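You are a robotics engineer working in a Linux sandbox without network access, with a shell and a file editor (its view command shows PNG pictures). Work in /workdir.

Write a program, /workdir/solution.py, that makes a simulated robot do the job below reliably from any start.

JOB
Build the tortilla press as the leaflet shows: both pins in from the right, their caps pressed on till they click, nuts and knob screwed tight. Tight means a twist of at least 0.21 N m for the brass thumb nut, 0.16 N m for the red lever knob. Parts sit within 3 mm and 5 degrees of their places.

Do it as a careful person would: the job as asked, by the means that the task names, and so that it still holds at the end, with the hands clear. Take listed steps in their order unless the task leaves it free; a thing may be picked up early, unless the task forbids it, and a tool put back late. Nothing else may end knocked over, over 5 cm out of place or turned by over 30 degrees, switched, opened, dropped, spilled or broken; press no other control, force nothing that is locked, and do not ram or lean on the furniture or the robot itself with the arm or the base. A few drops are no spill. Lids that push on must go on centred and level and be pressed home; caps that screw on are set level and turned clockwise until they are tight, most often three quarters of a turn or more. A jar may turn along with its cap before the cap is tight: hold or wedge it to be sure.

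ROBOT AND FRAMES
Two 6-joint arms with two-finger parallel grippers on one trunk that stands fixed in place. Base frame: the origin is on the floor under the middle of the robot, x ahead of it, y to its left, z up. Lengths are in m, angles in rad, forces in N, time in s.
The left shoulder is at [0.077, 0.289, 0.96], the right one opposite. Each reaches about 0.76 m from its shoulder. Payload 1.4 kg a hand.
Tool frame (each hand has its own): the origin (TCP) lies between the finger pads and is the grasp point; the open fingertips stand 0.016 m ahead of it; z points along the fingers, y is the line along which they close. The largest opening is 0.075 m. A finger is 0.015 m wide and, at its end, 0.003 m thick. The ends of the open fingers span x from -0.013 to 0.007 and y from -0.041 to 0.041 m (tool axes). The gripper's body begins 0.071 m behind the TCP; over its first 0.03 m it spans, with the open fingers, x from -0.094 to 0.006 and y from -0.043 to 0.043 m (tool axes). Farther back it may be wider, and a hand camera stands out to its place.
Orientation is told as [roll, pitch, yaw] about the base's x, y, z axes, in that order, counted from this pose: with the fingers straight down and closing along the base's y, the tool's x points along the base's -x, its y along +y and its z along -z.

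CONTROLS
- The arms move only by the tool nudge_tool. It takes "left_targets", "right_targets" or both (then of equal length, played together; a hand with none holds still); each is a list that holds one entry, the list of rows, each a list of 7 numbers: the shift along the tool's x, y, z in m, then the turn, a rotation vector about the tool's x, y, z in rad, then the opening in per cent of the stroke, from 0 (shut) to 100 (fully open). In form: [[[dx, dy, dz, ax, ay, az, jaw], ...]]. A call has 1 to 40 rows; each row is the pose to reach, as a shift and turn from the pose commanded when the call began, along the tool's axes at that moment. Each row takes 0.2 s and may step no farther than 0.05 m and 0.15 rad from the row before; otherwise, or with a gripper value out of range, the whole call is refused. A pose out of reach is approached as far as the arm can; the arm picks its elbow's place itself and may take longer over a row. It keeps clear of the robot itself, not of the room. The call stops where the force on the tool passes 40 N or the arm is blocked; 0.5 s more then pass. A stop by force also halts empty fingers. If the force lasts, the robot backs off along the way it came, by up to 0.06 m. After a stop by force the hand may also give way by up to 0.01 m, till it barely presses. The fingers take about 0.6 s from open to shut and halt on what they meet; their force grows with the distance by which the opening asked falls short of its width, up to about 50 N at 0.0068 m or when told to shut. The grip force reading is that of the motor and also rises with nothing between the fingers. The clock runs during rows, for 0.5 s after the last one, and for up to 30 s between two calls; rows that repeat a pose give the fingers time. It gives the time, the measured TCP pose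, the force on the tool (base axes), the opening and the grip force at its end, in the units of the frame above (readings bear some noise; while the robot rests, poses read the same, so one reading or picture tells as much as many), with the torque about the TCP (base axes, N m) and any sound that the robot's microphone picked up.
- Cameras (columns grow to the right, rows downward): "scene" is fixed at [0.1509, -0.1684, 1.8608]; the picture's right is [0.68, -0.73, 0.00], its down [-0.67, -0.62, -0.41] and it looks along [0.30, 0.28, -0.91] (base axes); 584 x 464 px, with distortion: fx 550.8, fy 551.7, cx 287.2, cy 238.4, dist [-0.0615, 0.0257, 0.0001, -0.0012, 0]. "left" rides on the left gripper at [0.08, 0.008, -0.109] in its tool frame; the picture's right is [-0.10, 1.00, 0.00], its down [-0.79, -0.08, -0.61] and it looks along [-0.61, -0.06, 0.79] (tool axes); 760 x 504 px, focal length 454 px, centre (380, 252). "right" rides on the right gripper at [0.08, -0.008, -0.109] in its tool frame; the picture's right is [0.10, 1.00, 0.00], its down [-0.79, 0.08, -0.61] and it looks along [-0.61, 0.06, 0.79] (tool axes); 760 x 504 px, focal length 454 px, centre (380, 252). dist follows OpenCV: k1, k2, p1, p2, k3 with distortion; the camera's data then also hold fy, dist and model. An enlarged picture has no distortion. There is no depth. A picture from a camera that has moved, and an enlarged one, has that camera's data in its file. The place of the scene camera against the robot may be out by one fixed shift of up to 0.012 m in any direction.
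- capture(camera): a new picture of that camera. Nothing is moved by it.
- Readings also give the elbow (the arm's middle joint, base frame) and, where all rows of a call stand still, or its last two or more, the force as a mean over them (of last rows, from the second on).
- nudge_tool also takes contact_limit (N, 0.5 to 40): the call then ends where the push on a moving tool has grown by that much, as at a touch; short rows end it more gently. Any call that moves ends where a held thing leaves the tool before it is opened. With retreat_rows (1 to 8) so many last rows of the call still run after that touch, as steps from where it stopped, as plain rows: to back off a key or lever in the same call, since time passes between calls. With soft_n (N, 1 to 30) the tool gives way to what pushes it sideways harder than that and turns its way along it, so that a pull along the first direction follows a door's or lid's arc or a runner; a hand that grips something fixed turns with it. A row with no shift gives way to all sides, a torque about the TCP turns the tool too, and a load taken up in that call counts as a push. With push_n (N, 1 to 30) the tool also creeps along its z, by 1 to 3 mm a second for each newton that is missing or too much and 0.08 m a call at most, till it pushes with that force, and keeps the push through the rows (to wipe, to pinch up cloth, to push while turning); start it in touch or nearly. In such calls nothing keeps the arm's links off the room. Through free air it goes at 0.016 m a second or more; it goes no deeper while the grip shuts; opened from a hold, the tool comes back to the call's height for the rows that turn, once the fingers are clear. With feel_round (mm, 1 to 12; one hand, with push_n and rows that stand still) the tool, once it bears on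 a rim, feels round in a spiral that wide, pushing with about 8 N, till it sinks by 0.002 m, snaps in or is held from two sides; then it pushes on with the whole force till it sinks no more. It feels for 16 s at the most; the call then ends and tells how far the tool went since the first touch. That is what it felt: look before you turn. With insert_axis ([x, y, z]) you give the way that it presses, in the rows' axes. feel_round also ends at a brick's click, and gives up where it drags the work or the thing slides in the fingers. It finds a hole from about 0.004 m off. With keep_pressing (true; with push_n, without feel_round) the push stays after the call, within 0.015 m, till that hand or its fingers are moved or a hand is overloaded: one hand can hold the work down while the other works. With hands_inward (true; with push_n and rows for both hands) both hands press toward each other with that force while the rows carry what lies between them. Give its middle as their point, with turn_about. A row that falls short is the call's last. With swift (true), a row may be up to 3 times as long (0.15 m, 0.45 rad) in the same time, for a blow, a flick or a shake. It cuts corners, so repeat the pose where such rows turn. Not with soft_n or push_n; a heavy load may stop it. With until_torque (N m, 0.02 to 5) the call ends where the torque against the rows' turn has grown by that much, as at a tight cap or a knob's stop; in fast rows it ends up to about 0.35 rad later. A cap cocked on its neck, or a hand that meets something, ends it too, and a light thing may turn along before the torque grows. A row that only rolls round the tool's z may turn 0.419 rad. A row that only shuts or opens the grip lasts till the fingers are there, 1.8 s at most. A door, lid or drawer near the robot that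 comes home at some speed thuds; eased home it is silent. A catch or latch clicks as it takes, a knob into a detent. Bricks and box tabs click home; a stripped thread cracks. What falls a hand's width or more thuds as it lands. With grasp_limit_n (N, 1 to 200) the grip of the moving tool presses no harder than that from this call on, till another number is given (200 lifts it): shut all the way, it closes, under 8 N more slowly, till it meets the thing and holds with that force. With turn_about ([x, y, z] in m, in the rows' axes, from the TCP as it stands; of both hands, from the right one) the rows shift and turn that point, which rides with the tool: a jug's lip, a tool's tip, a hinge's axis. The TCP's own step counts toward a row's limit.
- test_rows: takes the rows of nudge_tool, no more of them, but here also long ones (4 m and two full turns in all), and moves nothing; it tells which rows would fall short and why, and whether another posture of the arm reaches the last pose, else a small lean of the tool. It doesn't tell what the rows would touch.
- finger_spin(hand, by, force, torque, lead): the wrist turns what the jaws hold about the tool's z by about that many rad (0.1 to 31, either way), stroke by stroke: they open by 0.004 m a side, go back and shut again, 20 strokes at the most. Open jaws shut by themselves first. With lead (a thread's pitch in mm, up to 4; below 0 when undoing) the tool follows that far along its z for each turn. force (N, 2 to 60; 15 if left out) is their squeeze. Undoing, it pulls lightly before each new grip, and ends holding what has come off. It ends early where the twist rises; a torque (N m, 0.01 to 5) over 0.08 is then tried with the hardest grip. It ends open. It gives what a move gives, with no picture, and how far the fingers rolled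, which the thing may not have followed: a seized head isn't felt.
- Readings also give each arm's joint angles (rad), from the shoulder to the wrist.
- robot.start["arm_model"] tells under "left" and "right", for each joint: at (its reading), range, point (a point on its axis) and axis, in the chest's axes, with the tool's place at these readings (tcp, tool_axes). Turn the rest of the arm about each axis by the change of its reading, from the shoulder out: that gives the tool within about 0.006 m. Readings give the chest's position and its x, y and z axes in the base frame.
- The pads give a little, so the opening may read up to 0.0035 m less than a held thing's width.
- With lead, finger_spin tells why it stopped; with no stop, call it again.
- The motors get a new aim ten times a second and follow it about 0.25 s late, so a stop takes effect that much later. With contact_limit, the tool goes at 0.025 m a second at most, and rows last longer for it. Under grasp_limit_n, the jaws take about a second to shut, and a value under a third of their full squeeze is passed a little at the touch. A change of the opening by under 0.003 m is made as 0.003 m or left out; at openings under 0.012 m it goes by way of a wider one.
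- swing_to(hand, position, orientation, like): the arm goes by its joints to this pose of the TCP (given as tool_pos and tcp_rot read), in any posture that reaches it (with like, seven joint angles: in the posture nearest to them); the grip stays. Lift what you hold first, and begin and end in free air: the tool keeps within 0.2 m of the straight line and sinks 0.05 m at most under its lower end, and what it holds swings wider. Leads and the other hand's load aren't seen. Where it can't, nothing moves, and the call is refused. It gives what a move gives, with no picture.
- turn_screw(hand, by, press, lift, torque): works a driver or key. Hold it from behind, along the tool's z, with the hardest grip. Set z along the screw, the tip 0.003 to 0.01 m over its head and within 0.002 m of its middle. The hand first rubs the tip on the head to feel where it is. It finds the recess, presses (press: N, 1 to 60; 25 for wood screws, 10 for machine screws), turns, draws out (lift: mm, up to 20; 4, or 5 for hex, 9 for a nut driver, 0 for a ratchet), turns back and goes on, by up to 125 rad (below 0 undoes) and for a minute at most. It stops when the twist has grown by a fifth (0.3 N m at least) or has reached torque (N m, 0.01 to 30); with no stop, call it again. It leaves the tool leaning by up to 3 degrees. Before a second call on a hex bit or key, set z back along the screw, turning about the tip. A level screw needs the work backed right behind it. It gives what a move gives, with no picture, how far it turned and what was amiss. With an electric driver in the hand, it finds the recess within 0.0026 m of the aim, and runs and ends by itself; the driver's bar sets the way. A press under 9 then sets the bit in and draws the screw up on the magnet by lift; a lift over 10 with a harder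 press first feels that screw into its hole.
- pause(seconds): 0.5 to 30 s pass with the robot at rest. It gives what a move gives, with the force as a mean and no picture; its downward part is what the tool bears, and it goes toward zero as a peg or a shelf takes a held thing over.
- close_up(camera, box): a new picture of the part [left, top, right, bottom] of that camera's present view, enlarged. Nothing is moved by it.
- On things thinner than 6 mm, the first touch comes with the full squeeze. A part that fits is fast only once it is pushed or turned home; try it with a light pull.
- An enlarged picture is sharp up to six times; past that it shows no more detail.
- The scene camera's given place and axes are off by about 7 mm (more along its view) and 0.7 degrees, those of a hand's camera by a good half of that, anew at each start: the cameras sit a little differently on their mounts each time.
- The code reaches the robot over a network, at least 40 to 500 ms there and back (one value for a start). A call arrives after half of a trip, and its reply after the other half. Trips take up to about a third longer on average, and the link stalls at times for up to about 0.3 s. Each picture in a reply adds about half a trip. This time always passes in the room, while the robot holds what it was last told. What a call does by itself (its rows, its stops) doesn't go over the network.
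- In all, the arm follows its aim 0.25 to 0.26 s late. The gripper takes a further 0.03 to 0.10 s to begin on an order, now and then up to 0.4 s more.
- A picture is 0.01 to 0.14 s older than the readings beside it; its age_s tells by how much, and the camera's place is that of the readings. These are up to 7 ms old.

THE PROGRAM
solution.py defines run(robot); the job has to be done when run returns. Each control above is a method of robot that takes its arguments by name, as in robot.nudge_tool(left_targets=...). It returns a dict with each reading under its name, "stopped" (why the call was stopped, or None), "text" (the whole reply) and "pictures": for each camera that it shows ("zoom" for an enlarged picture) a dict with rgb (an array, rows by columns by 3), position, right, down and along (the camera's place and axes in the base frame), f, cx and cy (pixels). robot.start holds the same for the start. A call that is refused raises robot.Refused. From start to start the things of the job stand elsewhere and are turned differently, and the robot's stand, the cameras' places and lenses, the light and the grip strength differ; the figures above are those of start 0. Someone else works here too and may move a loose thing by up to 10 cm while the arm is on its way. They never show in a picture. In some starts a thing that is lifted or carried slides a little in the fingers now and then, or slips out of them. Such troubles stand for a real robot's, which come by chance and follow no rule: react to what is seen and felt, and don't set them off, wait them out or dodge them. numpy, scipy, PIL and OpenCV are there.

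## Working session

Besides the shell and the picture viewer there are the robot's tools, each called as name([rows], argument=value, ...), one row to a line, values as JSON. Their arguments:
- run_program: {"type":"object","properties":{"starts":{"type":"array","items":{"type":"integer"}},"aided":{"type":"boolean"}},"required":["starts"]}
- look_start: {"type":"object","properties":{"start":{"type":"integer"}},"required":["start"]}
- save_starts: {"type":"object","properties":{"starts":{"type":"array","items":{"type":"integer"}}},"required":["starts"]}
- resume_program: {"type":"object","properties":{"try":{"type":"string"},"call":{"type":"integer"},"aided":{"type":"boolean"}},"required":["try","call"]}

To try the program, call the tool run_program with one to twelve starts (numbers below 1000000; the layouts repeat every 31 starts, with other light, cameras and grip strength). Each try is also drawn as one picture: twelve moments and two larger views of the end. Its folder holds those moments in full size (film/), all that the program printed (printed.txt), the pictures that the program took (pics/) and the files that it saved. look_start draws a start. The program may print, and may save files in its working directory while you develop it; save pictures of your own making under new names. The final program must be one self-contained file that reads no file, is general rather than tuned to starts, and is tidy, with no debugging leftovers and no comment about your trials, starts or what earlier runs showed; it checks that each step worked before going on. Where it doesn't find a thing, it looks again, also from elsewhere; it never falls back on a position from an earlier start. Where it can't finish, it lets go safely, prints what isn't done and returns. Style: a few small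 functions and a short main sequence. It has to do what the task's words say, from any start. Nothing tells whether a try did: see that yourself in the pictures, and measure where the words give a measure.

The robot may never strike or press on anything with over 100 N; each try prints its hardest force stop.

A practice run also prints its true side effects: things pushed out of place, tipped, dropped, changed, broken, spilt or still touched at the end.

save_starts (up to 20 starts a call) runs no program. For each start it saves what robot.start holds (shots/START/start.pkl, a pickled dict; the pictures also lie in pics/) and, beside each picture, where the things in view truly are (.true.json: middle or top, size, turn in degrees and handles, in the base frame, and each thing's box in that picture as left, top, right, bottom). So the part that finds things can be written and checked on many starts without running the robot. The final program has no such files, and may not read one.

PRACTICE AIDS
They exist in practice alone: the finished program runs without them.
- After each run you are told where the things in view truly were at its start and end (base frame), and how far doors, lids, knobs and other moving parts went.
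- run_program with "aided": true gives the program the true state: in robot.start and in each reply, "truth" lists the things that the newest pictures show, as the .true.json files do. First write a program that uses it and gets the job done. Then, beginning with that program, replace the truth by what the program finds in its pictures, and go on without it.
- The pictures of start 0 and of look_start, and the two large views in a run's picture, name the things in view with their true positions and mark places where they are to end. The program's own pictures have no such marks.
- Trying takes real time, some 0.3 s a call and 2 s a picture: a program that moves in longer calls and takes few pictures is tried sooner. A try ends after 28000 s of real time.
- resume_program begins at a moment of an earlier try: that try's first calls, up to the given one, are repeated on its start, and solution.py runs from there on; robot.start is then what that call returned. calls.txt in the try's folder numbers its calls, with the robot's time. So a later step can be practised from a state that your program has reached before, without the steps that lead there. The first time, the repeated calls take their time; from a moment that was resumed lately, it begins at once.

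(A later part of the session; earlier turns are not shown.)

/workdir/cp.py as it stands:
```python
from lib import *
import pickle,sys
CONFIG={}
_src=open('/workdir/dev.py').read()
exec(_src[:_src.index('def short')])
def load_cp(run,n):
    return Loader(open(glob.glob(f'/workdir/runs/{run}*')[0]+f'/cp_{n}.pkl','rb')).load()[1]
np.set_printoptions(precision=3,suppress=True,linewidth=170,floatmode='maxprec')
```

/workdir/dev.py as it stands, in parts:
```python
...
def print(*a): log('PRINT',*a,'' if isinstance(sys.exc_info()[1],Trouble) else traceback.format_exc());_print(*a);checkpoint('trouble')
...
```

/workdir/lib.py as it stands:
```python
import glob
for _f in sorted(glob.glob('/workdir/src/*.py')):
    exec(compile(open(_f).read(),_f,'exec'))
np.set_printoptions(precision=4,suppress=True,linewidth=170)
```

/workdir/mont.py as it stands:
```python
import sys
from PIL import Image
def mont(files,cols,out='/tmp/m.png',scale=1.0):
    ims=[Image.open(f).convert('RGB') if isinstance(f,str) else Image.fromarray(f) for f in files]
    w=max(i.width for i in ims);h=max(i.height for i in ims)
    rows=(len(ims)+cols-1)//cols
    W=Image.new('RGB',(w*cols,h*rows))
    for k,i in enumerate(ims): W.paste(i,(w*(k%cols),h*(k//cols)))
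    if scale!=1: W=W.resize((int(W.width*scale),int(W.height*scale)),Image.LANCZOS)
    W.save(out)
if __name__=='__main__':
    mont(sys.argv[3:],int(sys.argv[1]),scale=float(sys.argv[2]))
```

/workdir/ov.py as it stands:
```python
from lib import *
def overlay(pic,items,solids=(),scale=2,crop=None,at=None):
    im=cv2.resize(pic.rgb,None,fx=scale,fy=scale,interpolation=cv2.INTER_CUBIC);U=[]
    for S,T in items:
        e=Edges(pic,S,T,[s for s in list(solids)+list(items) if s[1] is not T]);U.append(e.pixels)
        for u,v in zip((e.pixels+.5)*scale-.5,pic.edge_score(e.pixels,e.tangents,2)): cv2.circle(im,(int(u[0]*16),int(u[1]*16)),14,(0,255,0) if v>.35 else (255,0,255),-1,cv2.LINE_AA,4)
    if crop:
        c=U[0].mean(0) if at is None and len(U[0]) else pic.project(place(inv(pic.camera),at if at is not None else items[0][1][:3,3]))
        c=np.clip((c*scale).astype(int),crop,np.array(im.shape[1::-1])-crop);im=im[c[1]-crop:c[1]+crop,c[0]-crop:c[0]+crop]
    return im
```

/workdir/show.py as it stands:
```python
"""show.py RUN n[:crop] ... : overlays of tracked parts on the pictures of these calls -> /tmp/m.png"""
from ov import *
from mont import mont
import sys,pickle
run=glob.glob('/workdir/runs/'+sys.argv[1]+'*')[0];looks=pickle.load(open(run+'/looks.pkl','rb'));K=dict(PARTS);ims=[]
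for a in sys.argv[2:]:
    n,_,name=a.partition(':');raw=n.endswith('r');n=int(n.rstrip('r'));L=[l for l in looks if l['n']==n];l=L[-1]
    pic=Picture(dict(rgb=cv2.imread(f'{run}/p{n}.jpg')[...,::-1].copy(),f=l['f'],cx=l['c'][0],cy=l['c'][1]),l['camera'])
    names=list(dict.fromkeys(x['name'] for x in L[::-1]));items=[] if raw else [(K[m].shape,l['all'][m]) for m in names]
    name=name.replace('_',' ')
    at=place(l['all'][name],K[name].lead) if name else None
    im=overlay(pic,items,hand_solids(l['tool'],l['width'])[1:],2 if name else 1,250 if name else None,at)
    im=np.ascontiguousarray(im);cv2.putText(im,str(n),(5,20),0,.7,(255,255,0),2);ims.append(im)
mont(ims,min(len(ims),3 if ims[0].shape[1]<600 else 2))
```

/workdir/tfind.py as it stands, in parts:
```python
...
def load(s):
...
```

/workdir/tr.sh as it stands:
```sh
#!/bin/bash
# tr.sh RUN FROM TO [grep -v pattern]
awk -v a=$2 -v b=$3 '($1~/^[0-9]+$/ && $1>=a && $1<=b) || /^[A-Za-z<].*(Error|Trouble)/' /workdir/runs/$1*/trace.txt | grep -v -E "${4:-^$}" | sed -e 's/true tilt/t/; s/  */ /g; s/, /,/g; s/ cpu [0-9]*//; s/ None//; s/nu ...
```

View /workdir/runs/030_start63/film.png

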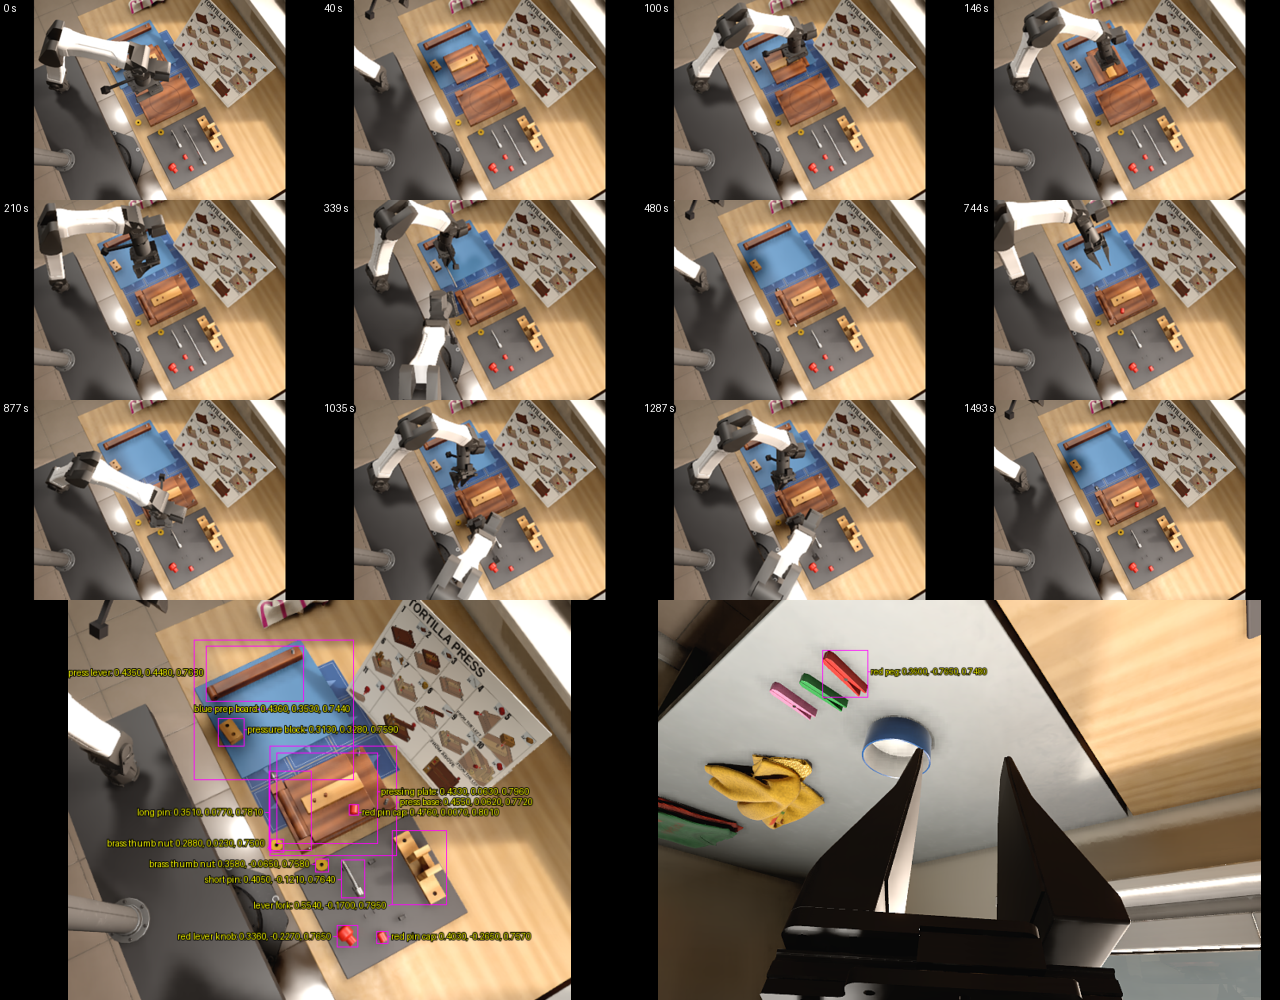

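```bash
cd /workdir && W=165 ./tr.sh 030_start63 287 353 'park|see . (base|plate)|settled|recheck|watch' | head -120
```

```text
 287 646.8 . r 2 w16.8 g54.0 F[-0.1,0.2,-0.2] T[0.0,-0.02,0.04] 
 288 648.0 . r 2 w16.8 g53.5 F[1.2,1.3,0.1] T[0.0,0.02,0.03] 
 288 648.0 > drive right seat of first cap
 289 649.3 . l 2 w17.7 g54.3 F[-1.1,-0.2,0.2] T[0.01,-0.02,-0.02] 
 290 650.7 . r 2 w16.8 g54.3 F[-0.1,-0.6,0.0] T[0.01,0.02,0.0] 
 291 652.0 . l 2 w17.7 g53.8 F[-1.17,-0.05,0.0] T[-0.02,0.0,-0.01] 
 292 653.3 . r 2 w16.8 g54.1 F[-0.4,-2.0,0.4] T[0.02,-0.01,0.0] 
 293 654.5 . l 2 w17.7 g54.4 F[0.1,-1.2,-1.8] T[0.04,-0.05,-0.01] 
 294 655.8 . r 2 w16.8 g54.2 F[1.9,-0.9,0.2] T[-0.01,-0.02,-0.01] 
 295 657.1 . l 2 w17.7 g54.1 F[0.0,0.5,-0.2] T[-0.01,0.03,0.02] 
 296 658.4 . r 2 w16.8 g53.9 F[-0.2,-1.2,-0.2] T[0.04,-0.02,0.03] 
 297 659.6 . l 2 w17.7 g53.8 F[1.1,0.0,0.4] T[0.03,0.02,-0.02] 
 298 660.9 . r 2 w16.8 g54.5 F[-1.4,-1.6,-0.2] T[-0.01,-0.02,0.02] 
 299 662.1 . l 2 w17.7 g53.6 F[-2.4,0.1,1.1] T[0.02,-0.01,-0.03] 
 300 663.4 . r 2 w16.8 g54.0 F[-0.5,-1.1,0.0] T[0.02,0.03,-0.03] 
 301 664.6 . l 2 w17.7 g54.2 F[-0.6,0.9,-0.7] T[0.0,-0.01,-0.05] 
 302 665.9 . r 2 w16.8 g54.4 F[-0.5,-1.4,0.4] T[0.04,-0.01,-0.02] 
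 303 667.2 . r 2 w16.8 g53.9 F[1.7,0.1,2.0] T[0.01,0.05,0.02] 
 304 668.5 . l 2 w17.7 g54.2 F[-1.0,-1.2,-0.6] T[0.02,0.02,-0.11] 
 304 668.5 < drive True offset [ 0.1 0.2 -2.4] turn [-0.1 0.5 0.7]
 305 668.5 see r first cap n27 sh0.76 m0.55 [-0.1 0.1 -0.0] [0.0 0.2 0.0] err[4.5 1.9 1.4] t 91 yaw -177.0
 305 668.5 < peck offset [ 0.2 0.5 -2.0] turn [0.0 0.5 0.7]
 306 670.7 . l 2 w17.7 g54.0 F[-0.4,1.3,-2.0] T[0.01,0.01,-0.01] 
 307 672.1 . r 2 w16.8 g53.9 F[-0.6,-3.1,0.1] T[0.03,0.01,0.03] 
 308 673.4 . l 2 w17.7 g54.0 F[0.6,3.9,-1.5] T[0.1,0.01,-0.01] 
 309 674.6 . r 2 w16.8 g54.0 F[-2.2,-8.6,2.8] T[0.11,-0.03,0.06] 
 310 675.9 . l 2 w17.7 g53.8 F[-0.8,4.7,-2.8] T[0.2,0.01,-0.03] 
 311 677.2 . r 2 w16.8 g53.9 F[1.2,-6.8,4.6] T[0.06,0.08,0.08] 
 312 678.5 . l 2 w17.7 g54.0 F[-0.7,7.3,-2.1] T[0.16,-0.01,-0.07] 
 313 679.8 . r 2 w16.8 g53.9 F[-0.8,-12.6,1.3] T[0.04,-0.04,0.13] 
 314 681.2 . l 2 w17.7 g53.9 F[0.6,12.5,-1.7] T[0.1,-0.02,-0.13] 
 315 682.4 . r 2 w16.8 g54.1 F[-4.0,-14.2,0.1] T[0.04,-0.11,0.18] 
 316 683.8 . l 2 w17.7 g54.0 F[-1.8,12.9,-2.1] T[0.21,-0.01,-0.06] 
 317 685.0 . r 2 w16.8 g54.2 F[-3.3,-18.6,1.0] T[0.06,-0.08,0.25] 
 318 686.3 . l 2 w17.7 g53.8 F[-1.7,15.8,-5.2] T[0.15,-0.06,-0.05] 
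 319 687.5 . r 2 w16.8 g54.5 F[-2.3,-19.1,0.6] T[-0.02,-0.05,0.25] 
 320 688.8 . l 2 w17.7 g54.3 F[0.5,17.7,-3.8] T[0.2,-0.03,-0.08] 
 321 690.1 . r 2 w16.8 g54.1 F[-3.2,-22.7,0.4] T[0.04,-0.07,0.27] 
 322 691.6 . l 2 w17.7 g54.2 F[-1.1,19.8,-5.4] T[0.22,-0.02,-0.07] 
 323 692.8 . r 2 w16.8 g53.9 F[-3.4,-26.0,0.2] T[0.06,-0.07,0.32] 
 324 694.1 . l 2 w17.7 g54.0 F[-1.4,24.1,-6.3] T[0.2,-0.06,-0.02] 
 325 695.4 . r 2 w16.8 g54.4 F[-1.6,-27.0,-0.5] T[0.0,-0.01,0.28] 
 326 696.6 . l 2 w17.7 g53.7 F[-0.6,24.8,-0.8] T[0.4,0.0,-0.14] 
 327 698.0 . r 2 w16.8 g53.7 F[0.0,-2.4,-0.1] T[-0.02,0.03,-0.05] STOP stopped in row 2 (right hand): the arm was blocked (hand on something outside); the commanded 
 327 698.0 < snap TROUBLE the right arm was stopped
 327 698.0 < press_cap TROUBLE the right arm was stopped
 327 698.0 < fit_cap TROUBLE the right arm was stopped
 327 698.0 PRINT first cap: the right arm was stopped 
 327 698.0 == checkpoint trouble
 327 698.0 > free_hands seat of first cap
 327 698.0 > let_go left long pin
 328 699.3 . l 2 w17.7 g53.9 F[-0.8,1.8,0.3] T[0.03,-0.02,0.06] stops so far: 1
 329 701.0 . l 4 w34.8 g0.1 F[-0.74,-0.02,-0.04] T[0.05,-0.03,0.02] stops so far: 1
 330 702.9 . l 5 w34.8 g0.1 F[0.1,0.6,-0.6] T[0.03,0.0,0.02] stops so far: 1
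 330 702.9 > set_aside right
 331 705.5 . swing l w34.8 g0.1 F[0.9,0.5,-0.7] T[-0.04,0.01,0.0] stops so far: 1
 332 712.8 . l 32 w34.8 g0.0 F[-0.08,-0.53,-0.61] T[-0.02,0.01,0.0] stops so far: 1
 332 712.8 > put_down station(right)
 332 712.8 > carry station(right)
 333 712.8 see r first cap n27 sh0.75 m0.50 [-0.0 0.0 -0.0] [ 0.1 0.3 -0.0] err[ 4.8 -0.9 3.7] t 91 yaw -176.0
 334 715.0 . swing r w16.8 g53.9 F[0.9,-0.2,-0.3] T[0.03,-0.02,0.01] stops so far: 1
 335 718.6 . r 14 w16.8 g53.7 F[-1.38,-1.44,-0.1] T[0.01,0.01,0.0] stops so far: 1
 335 718.6 < carry
 336 718.6 see r first cap n25 sh0.79 m0.77 [ 0.8 -0.2 -0.8] [-0.1 -0.9 0.0] err[4.6 3.3 0.6] t 90 yaw 149.0
 337 720.7 . r 2 w16.8 g53.7 F[-0.1,-0.3,0.4] T[-0.01,0.01,-0.03] stops so far: 1
 338 721.9 . r 2 w16.8 g53.6 F[1.1,0.4,0.1] T[0.01,-0.02,-0.01] stops so far: 1
 339 723.2 . r 2 w16.8 g54.0 F[-1.4,-0.5,-0.9] T[0.0,-0.02,-0.02] stops so far: 1
 340 724.8 . r 3 w16.8 g53.9 F[-0.2,-0.1,2.4] T[0.0,0.02,-0.01] stops so far: 1
 341 726.1 . r 2 w16.8 g53.6 F[-3.3,-0.4,6.2] T[-0.02,0.07,0.02] stops so far: 1
 341 726.1 > let_go right
 342 727.4 . r 2 w16.8 g53.9 F[-1.1,-0.5,0.8] T[0.06,-0.01,0.0] stops so far: 1
 343 729.0 . r 4 w33.8 g0.1 F[-0.29,-1.11,0.98] T[0.01,0.03,0.01] stops so far: 1
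 344 731.0 . r 5 w33.8 g0.1 F[1.1,1.6,-0.3] T[-0.01,-0.02,-0.01] stops so far: 1
 344 731.0 < free_hands offset [ -4.5 64.3 -51.0] turn [ 27.8 -10.8 15.9]
 344 731.0 > locate base
 344 731.0 > inspect base
 345 738.5 . r 33 w33.8 g0.0 F[0.02,-0.2,-0.02] T[-0.01,-0.01,0.01] stops so far: 1
 346 744.1 . l 20 w34.8 g0.0 F[0.8,0.36,0.37] T[-0.03,0.0,0.04] stops so far: 1
 348 751.4 . l 24 w34.8 g0.0 F[-1.1,1.3,0.11] T[0.0,-0.03,0.01] stops so far: 1
 349 751.4 < inspect True
 349 751.4 > locate first cap
 349 751.4 > inspect first cap
 350 760.2 . l 34 w34.8 g0.1 F[-0.72,0.43,-0.4] T[0.01,0.0,0.04] stops so far: 1
 351 760.2 see l first cap n103 sh0.77 m0.69 [ 0.6 -3.1 0.5] [-1.4 -2.3 -0.0] err[3.6 1.8 0.3] t 88 yaw 146.0
 352 770.2 . l 35 w34.8 g0.1 F[0.12,0.23,-0.32] T[-0.02,0.05,0.01] stops so far: 1
 353 770.2 see l first cap n57 sh0.78 m0.62 [-0.4 0.0 -0.2] [0.3 0.0 0.0] err[3.6 1.7 0.8] t 88 yaw 146.0
 353 770.2 < inspect True
 353 770.2 > fit_cap seat of first cap
 353 770.2 > press_cap seat of first cap seat of long pin
 353 770.2 > make_room long pin []
 353 770.2 < make_room TROUBLE no grasp brings the long pin to its place
 353 770.2 < press_cap TROUBLE no grasp brings the long pin to its place
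 353 770.2 < fit_cap TROUBLE no grasp brings the long pin to its place
 353 770.2 PRINT first cap: no grasp brings the long pin to its place 
 353 770.2 == checkpoint trouble
 353 770.2 > free_hands seat of first cap
 353 770.2 < free_hands offset [ 9.7 61.8 -53.0] turn [ 25.2 -15.2 3.4]
 353 770.2 > locate base
 353 770.2 > inspect base
```

```bash
cd /workdir && cat > /tmp/t7.py <<'EOF'
import sys;sys.path.insert(0,'/workdir')
from cp import *
run,a,b=sys.argv[1],int(sys.argv[2]),int(sys.argv[3])
L=pickle.load(open(f'/workdir/runs/{run}/looks.pkl','rb'));C=pickle.load(open(f'/workdir/runs/{run}/calls.pkl','rb'))
seen=set()
for n,name,k,r in C:
    if a<=n<=b:
        if name in('capture','close_up'):
            l=[l for l in L if l['n']==n]
            if l: print(n,[(t['name'],t['centre']) for t in l[-1]['truth'] if 'pin' in t['name'] or 'base' in t['name']])
        else: print(n,[s[0] for s in('left','right') if s+'_targets' in k],np.array(r['left_tool_pos'])*1e3,np.array(r['right_tool_pos'])*1e3,r['left_contact_force'],r['right_contact_force'],r['stopped'] or '')
EOF
python /tmp/t7.py 030_start63 283 333 | cut -c1-260; python show.py 030_start63 273:first_cap 284r 305r 333r
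```

```text
283 ['l'] [354.4 167.1 792.8] [351.6 -59.1 790. ] [-1.3, -0.5, 0.1] [0.0, -0.2, 0.5] 
284 [('press base', [0.455, 0.062, 0.772]), ('long pin', [0.352, 0.065, 0.781]), ('short pin', [0.405, -0.121, 0.764]), ('red pin cap', [0.35, -0.054, 0.781]), ('red pin cap', [0.403, -0.265, 0.757])]
285 ['r'] [354.4 167.1 792.8] [351.5 -59.5 789.8] [-1.7, 0.0, 0.2] [1.0, 0.8, 0.1] 
286 ['r'] [354.4 167.1 792.8] [351.5 -59.6 789.8] [-1.1, 0.8, 0.8] [0.6, 1.0, 0.1] 
287 ['r'] [354.4 167.1 792.8] [352.3 -55.3 790.4] [-1.7, -0.2, -0.5] [-0.1, 0.2, -0.2] 
288 ['r'] [354.4 167.1 792.8] [350.6 -56.5 789.6] [-1.1, -0.1, 0.3] [1.2, 1.3, 0.1] 
289 ['l'] [354.4 167.1 792.8] [350.6 -56.5 789.6] [-1.1, -0.2, 0.2] [-0.2, 0.2, -0.1] 
290 ['r'] [354.4 167.1 792.8] [350.1 -55.6 790.7] [-0.5, 0.0, -0.1] [-0.1, -0.6, 0.0] 
291 ['l'] [354.4 167.1 792.8] [350.2 -55.6 790.7] [-1.8, -0.6, 0.3] [-1.7, -0.7, 0.0] 
292 ['r'] [354.4 167.1 792.8] [350.4 -55.3 790.3] [-0.9, 0.7, 0.1] [-0.4, -2.0, 0.4] 
293 ['l'] [354.5 166.4 793.4] [350.4 -55.2 790.3] [0.1, -1.2, -1.8] [-1.7, -0.5, -0.5] 
294 ['r'] [354.5 166.4 793.4] [351.4 -52.1 790.8] [0.3, 0.7, -1.8] [1.9, -0.9, 0.2] 
295 ['l'] [354.4 167.4 792.8] [351.3 -52.1 790.8] [0.0, 0.5, -0.2] [0.7, 0.5, 0.1] 
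296 ['r'] [354.3 167.4 792.7] [350.9 -51.5 790.4] [0.4, -0.3, 0.5] [-0.2, -1.2, -0.2] 
297 ['l'] [354.  166.  792.9] [350.9 -51.4 790.4] [1.1, 0.0, 0.4] [-1.4, -1.4, -0.1] 
298 ['r'] [354.  166.  792.9] [351.4 -48.9 790.9] [-0.4, 0.7, -0.3] [-1.4, -1.6, -0.2] 
299 ['l'] [354.5 167.4 792.5] [351.5 -48.9 790.9] [-2.4, 0.1, 1.1] [-0.3, -1.7, -0.1] 
300 ['r'] [354.5 167.4 792.5] [351.2 -48.4 790.5] [-1.4, -0.7, 0.0] [-0.5, -1.1, 0.0] 
301 ['l'] [354. 166. 793.] [351.  -48.2 790.5] [-0.6, 0.9, -0.7] [-0.6, -1.6, -0.7] 
302 ['r'] [354.  166.  793.1] [351.2 -44.  790.6] [-0.4, 1.1, -1.3] [-0.5, -1.4, 0.4] 
303 ['r'] [354.  166.  793.1] [351.5 -44.6 790. ] [-1.4, 1.2, -1.7] [1.7, 0.1, 2.0] 
304 ['l'] [354.2 167.1 794.1] [351.5 -44.6 790. ] [-1.0, -1.2, -0.6] [2.0, 1.1, 0.8] 
305 [('press base', [0.455, 0.062, 0.772]), ('long pin', [0.352, 0.066, 0.782]), ('short pin', [0.405, -0.121, 0.764]), ('red pin cap', [0.35, -0.039, 0.781]), ('red pin cap', [0.403, -0.265, 0.757])]
306 ['l'] [354.1 165.8 794.5] [351.5 -44.7 790. ] [-0.4, 1.3, -2.0] [1.2, 0.5, 1.1] 
307 ['r'] [354.  165.8 794.5] [351.6 -40.2 790.5] [-1.8, 1.0, -1.9] [-0.6, -3.1, 0.1] 
308 ['l'] [353.9 164.8 794.8] [351.6 -40.2 790.6] [0.6, 3.9, -1.5] [-1.1, -2.9, 0.6] 
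309 ['r'] [353.9 164.9 794.8] [351.3 -39.2 790.8] [0.7, 1.6, -3.1] [-2.2, -8.6, 2.8] 
310 ['l'] [353.9 164.5 794.8] [351.2 -39.3 790.9] [-0.8, 4.7, -2.8] [-0.6, -7.2, 3.2] 
311 ['r'] [353.9 164.5 794.8] [351.1 -38.4 791.1] [-0.9, 3.7, -2.3] [1.2, -6.8, 4.6] 
312 ['l'] [353.7 163.6 795.1] [351.1 -38.4 791. ] [-0.7, 7.3, -2.1] [0.6, -7.9, 4.9] 
313 ['r'] [353.7 163.6 795.1] [351.4 -37.2 791.3] [-1.4, 7.0, -3.2] [-0.8, -12.6, 1.3] 
314 ['l'] [353.7 163.3 795. ] [351.5 -37.3 791.3] [0.6, 12.5, -1.7] [-0.6, -11.9, 2.7] 
315 ['r'] [353.7 163.3 795. ] [351.6 -36.8 791.6] [0.7, 11.3, -2.8] [-4.0, -14.2, 0.1] 
316 ['l'] [353.7 162.8 795.1] [351.6 -36.8 791.7] [-1.8, 12.9, -2.1] [-3.8, -14.3, -0.1] 
317 ['r'] [353.7 162.8 795.2] [351.4 -35.6 791.8] [-1.7, 13.4, -2.0] [-3.3, -18.6, 1.0] 
318 ['l'] [353.7 162.2 795.7] [351.4 -35.7 791.8] [-1.7, 15.8, -5.2] [-2.9, -17.7, 2.1] 
319 ['r'] [353.7 162.3 795.6] [351.5 -34.9 792. ] [-1.7, 15.0, -5.4] [-2.3, -19.1, 0.6] 
320 ['l'] [353.5 161.7 795.9] [351.5 -34.9 792. ] [0.5, 17.7, -3.8] [-1.5, -19.3, 0.9] 
321 ['r'] [353.5 161.8 795.9] [351.3 -33.6 792.1] [0.4, 18.8, -3.8] [-3.2, -22.7, 0.4] 
322 ['l'] [353.6 161.3 796.1] [351.3 -33.6 792.1] [-1.1, 19.8, -5.4] [-2.2, -21.6, 0.9] 
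323 ['r'] [353.6 161.3 796.1] [351.3 -32.5 792.4] [-0.3, 21.2, -3.9] [-3.4, -26.0, 0.2] 
324 ['l'] [353.6 160.5 796.4] [351.3 -32.5 792.4] [-1.4, 24.1, -6.3] [-3.1, -26.5, 1.0] 
325 ['r'] [353.6 160.6 796.4] [351.2 -31.8 792.7] [-1.9, 24.2, -4.6] [-1.6, -27.0, -0.5] 
326 ['l'] [353.4 160.3 796.3] [351.3 -31.8 792.7] [-0.6, 24.8, -0.8] [-1.3, -27.4, -0.8] 
327 ['r'] [353.5 167.5 792.7] [345.5 -47.7 791.3] [1.2, 3.8, 0.7] [0.0, -2.4, -0.1] stopped in row 2 (right hand): the arm was blocked (hand on something outside); the commanded pose is now the measured one
328 ['l'] [352.7 168.9 793.7] [345.8 -46.1 791. ] [-0.8, 1.8, 0.3] [0.8, -2.6, 0.3] 
329 ['l'] [354.7 164.7 798.1] [348.3 -39.6 791.3] [-1.1, -0.3, 0.7] [-1.0, -1.5, -0.2] 
330 ['l'] [356.3 194.5 832.6] [348.3 -39.6 791.3] [0.1, 0.6, -0.6] [0.4, -2.4, -0.2] 
331 [] [357.4 198.2 832.5] [348.3 -39.6 791.3] [0.9, 0.5, -0.7] [-0.3, -1.5, -0.6] 
332 ['l'] [ 277.7  482.2 1066.7] [348.3 -39.6 791.3] [0.1, -1.2, -1.5] [-0.5, -1.3, -1.0] 
333 [('press base', [0.455, 0.063, 0.772]), ('long pin', [0.352, 0.076, 0.781]), ('short pin', [0.405, -0.121, 0.764]), ('red pin cap', [0.347, -0.035, 0.782]), ('red pin cap', [0.403, -0.265, 0.757])]
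```

View /tmp/m.png

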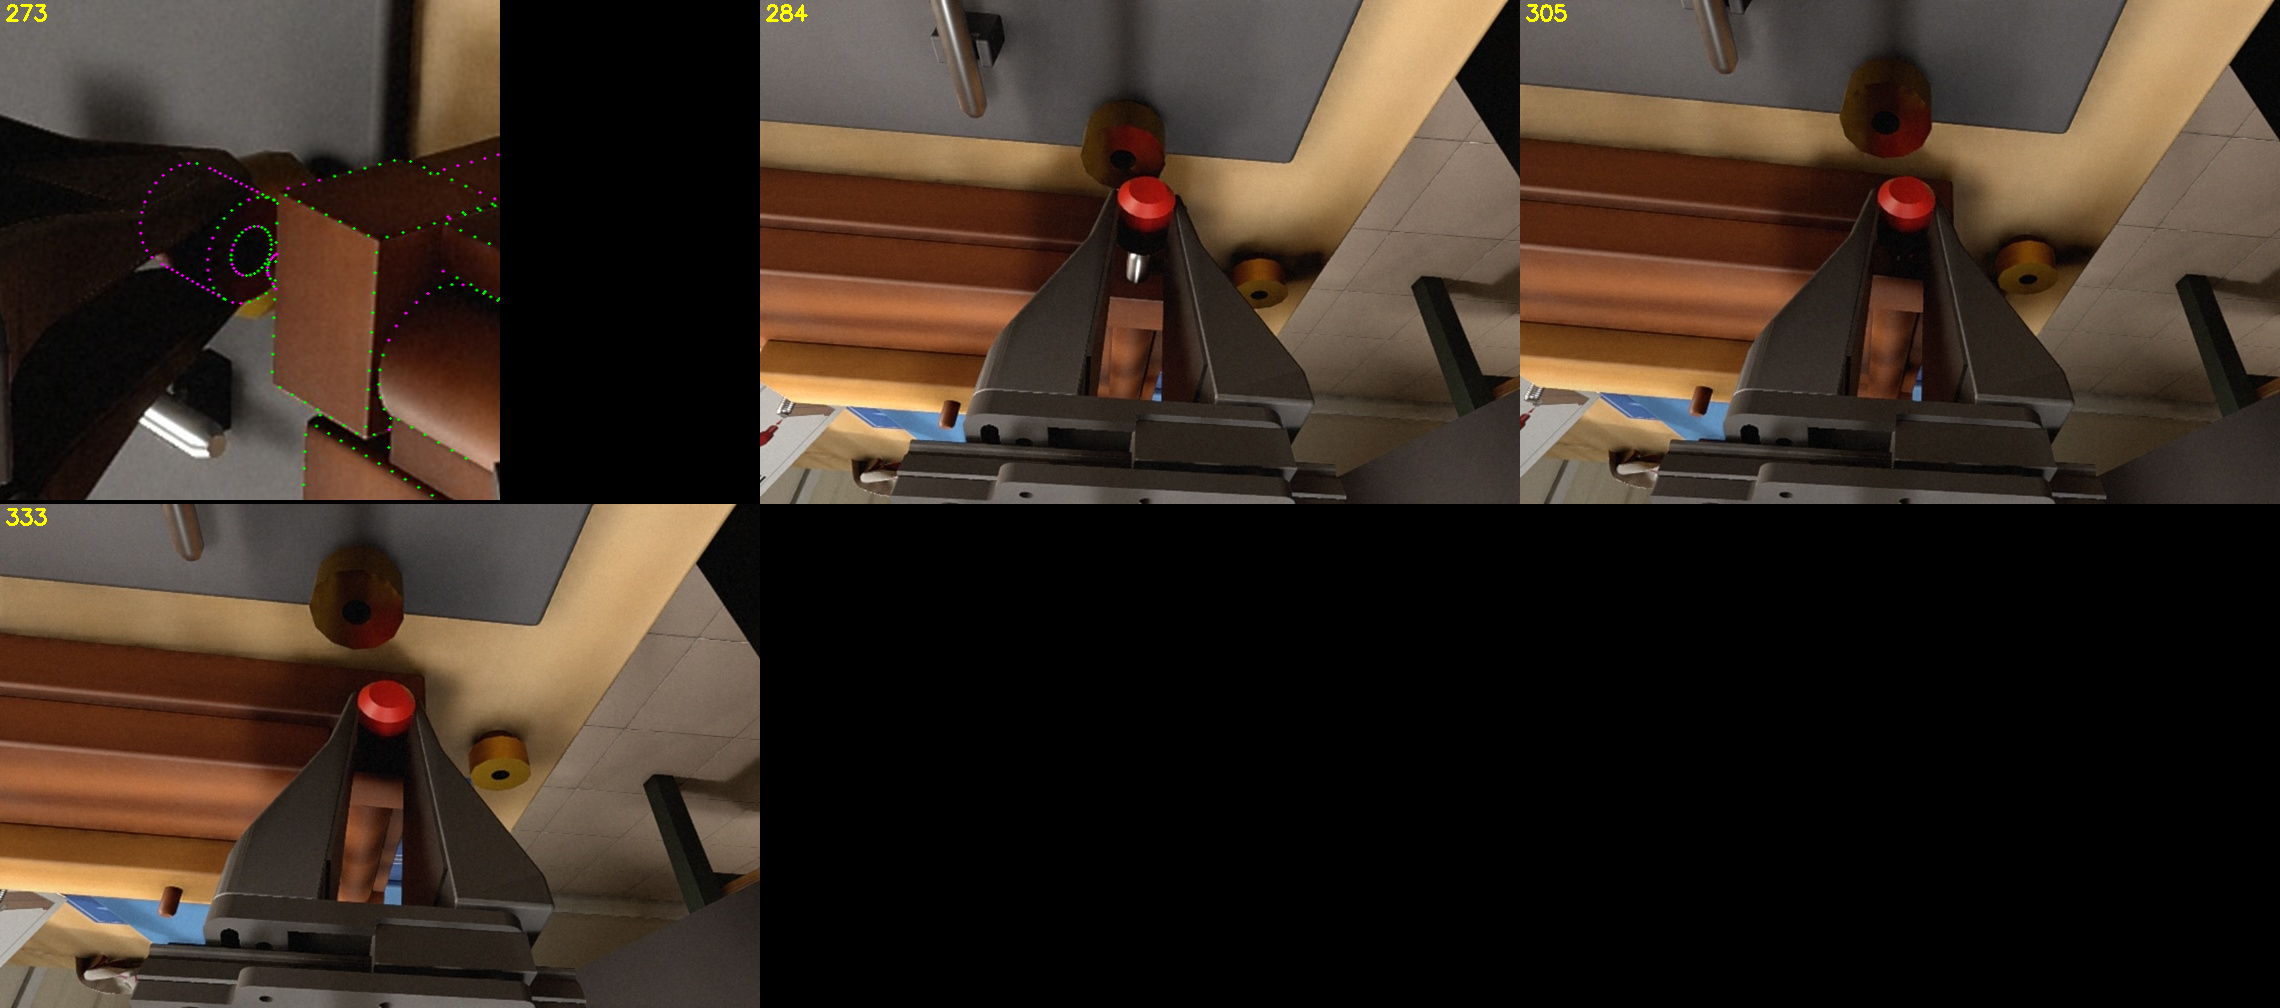

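```bash
cd /workdir; ls; ls runs | tail -20; wc -l src/*.py; cat sum.sh tr.sh
```

```text
build.py
chock.py
cmds.py
cp.py
dev.py
e1.py
e2.py
e3.py
e4.py
e5.py
ed.py
exp_a.py
exp_b.py
exp_c.py
exp_d.py
exp_e.py
exp_fine.py
exp_survey.py
g_.py
guardS.pkl
lib.py
mont.py
old
ov.py
params.json
pics
runs
shots
show.py
sim.py
sims.sh
solution.py
src
start0
sum.sh
t1.py
t2.py
t3.py
t_.py
tfind.py
tfind2.py
tguard.py
tguard2.py
tguard3.py
tl.py
tp.sh
tpaint.py
tpaint2.py
tplan.py
tpress.py
tr.sh
ttrack.py
029_start38
029_start39
029_start40
029_start42
029_start43
029_start44
029_start45
029_start46
030_start62
030_start63
030_start64
030_start65
030_start67
030_start68
030_start69
030_start70
030_start72
030_start75
030_start76
030_start77
  107 src/a_geom.py
   67 src/b_kin.py
  146 src/c_shape.py
   97 src/d_parts.py
  261 src/e_view.py
  217 src/f_arm.py
  172 src/g_plan.py
  140 src/h_cell.py
  175 src/i_find.py
  232 src/j_hand.py
  325 src/k_join.py
   81 src/l_main.py
 2020 total
#!/bin/bash
# sum.sh RUN : short summary of a traced run
grep -E "PRINT|checkpoint|> do_step|< (stroke|drive|verify)|< recheck True|Error|heard|REFUSED|STOP|out of reach|> put_down" /workdir/runs/$1*/trace.txt | grep -v "checkpoint do_step" | sed 's/  */ /g; s/cpu [0-9]*//; s/\[ /[/g; s/offset //; s/ None//; s/seat of //' | sed -e 's/< stroke \([^ ]*\) \[[^]]* \([^ ]*\)\].*/S \1 \2/' | cut -c1-${W:-140} | awk '{ if ($3=="S") {printf "%.2f ",$4; s=1} else {if (s) print ""; s=0; print} }'
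#!/bin/bash
# tr.sh RUN FROM TO [grep -v pattern]
awk -v a=$2 -v b=$3 '($1~/^[0-9]+$/ && $1>=a && $1<=b) || /^[A-Za-z<].*(Error|Trouble)/' /workdir/runs/$1*/trace.txt | grep -v -E "${4:-^$}" | sed -e 's/true tilt/t/; s/  */ /g; s/, /,/g; s/ cpu [0-9]*//; s/ None//; s/nudge //' | cut -c1-${W:-150}
```

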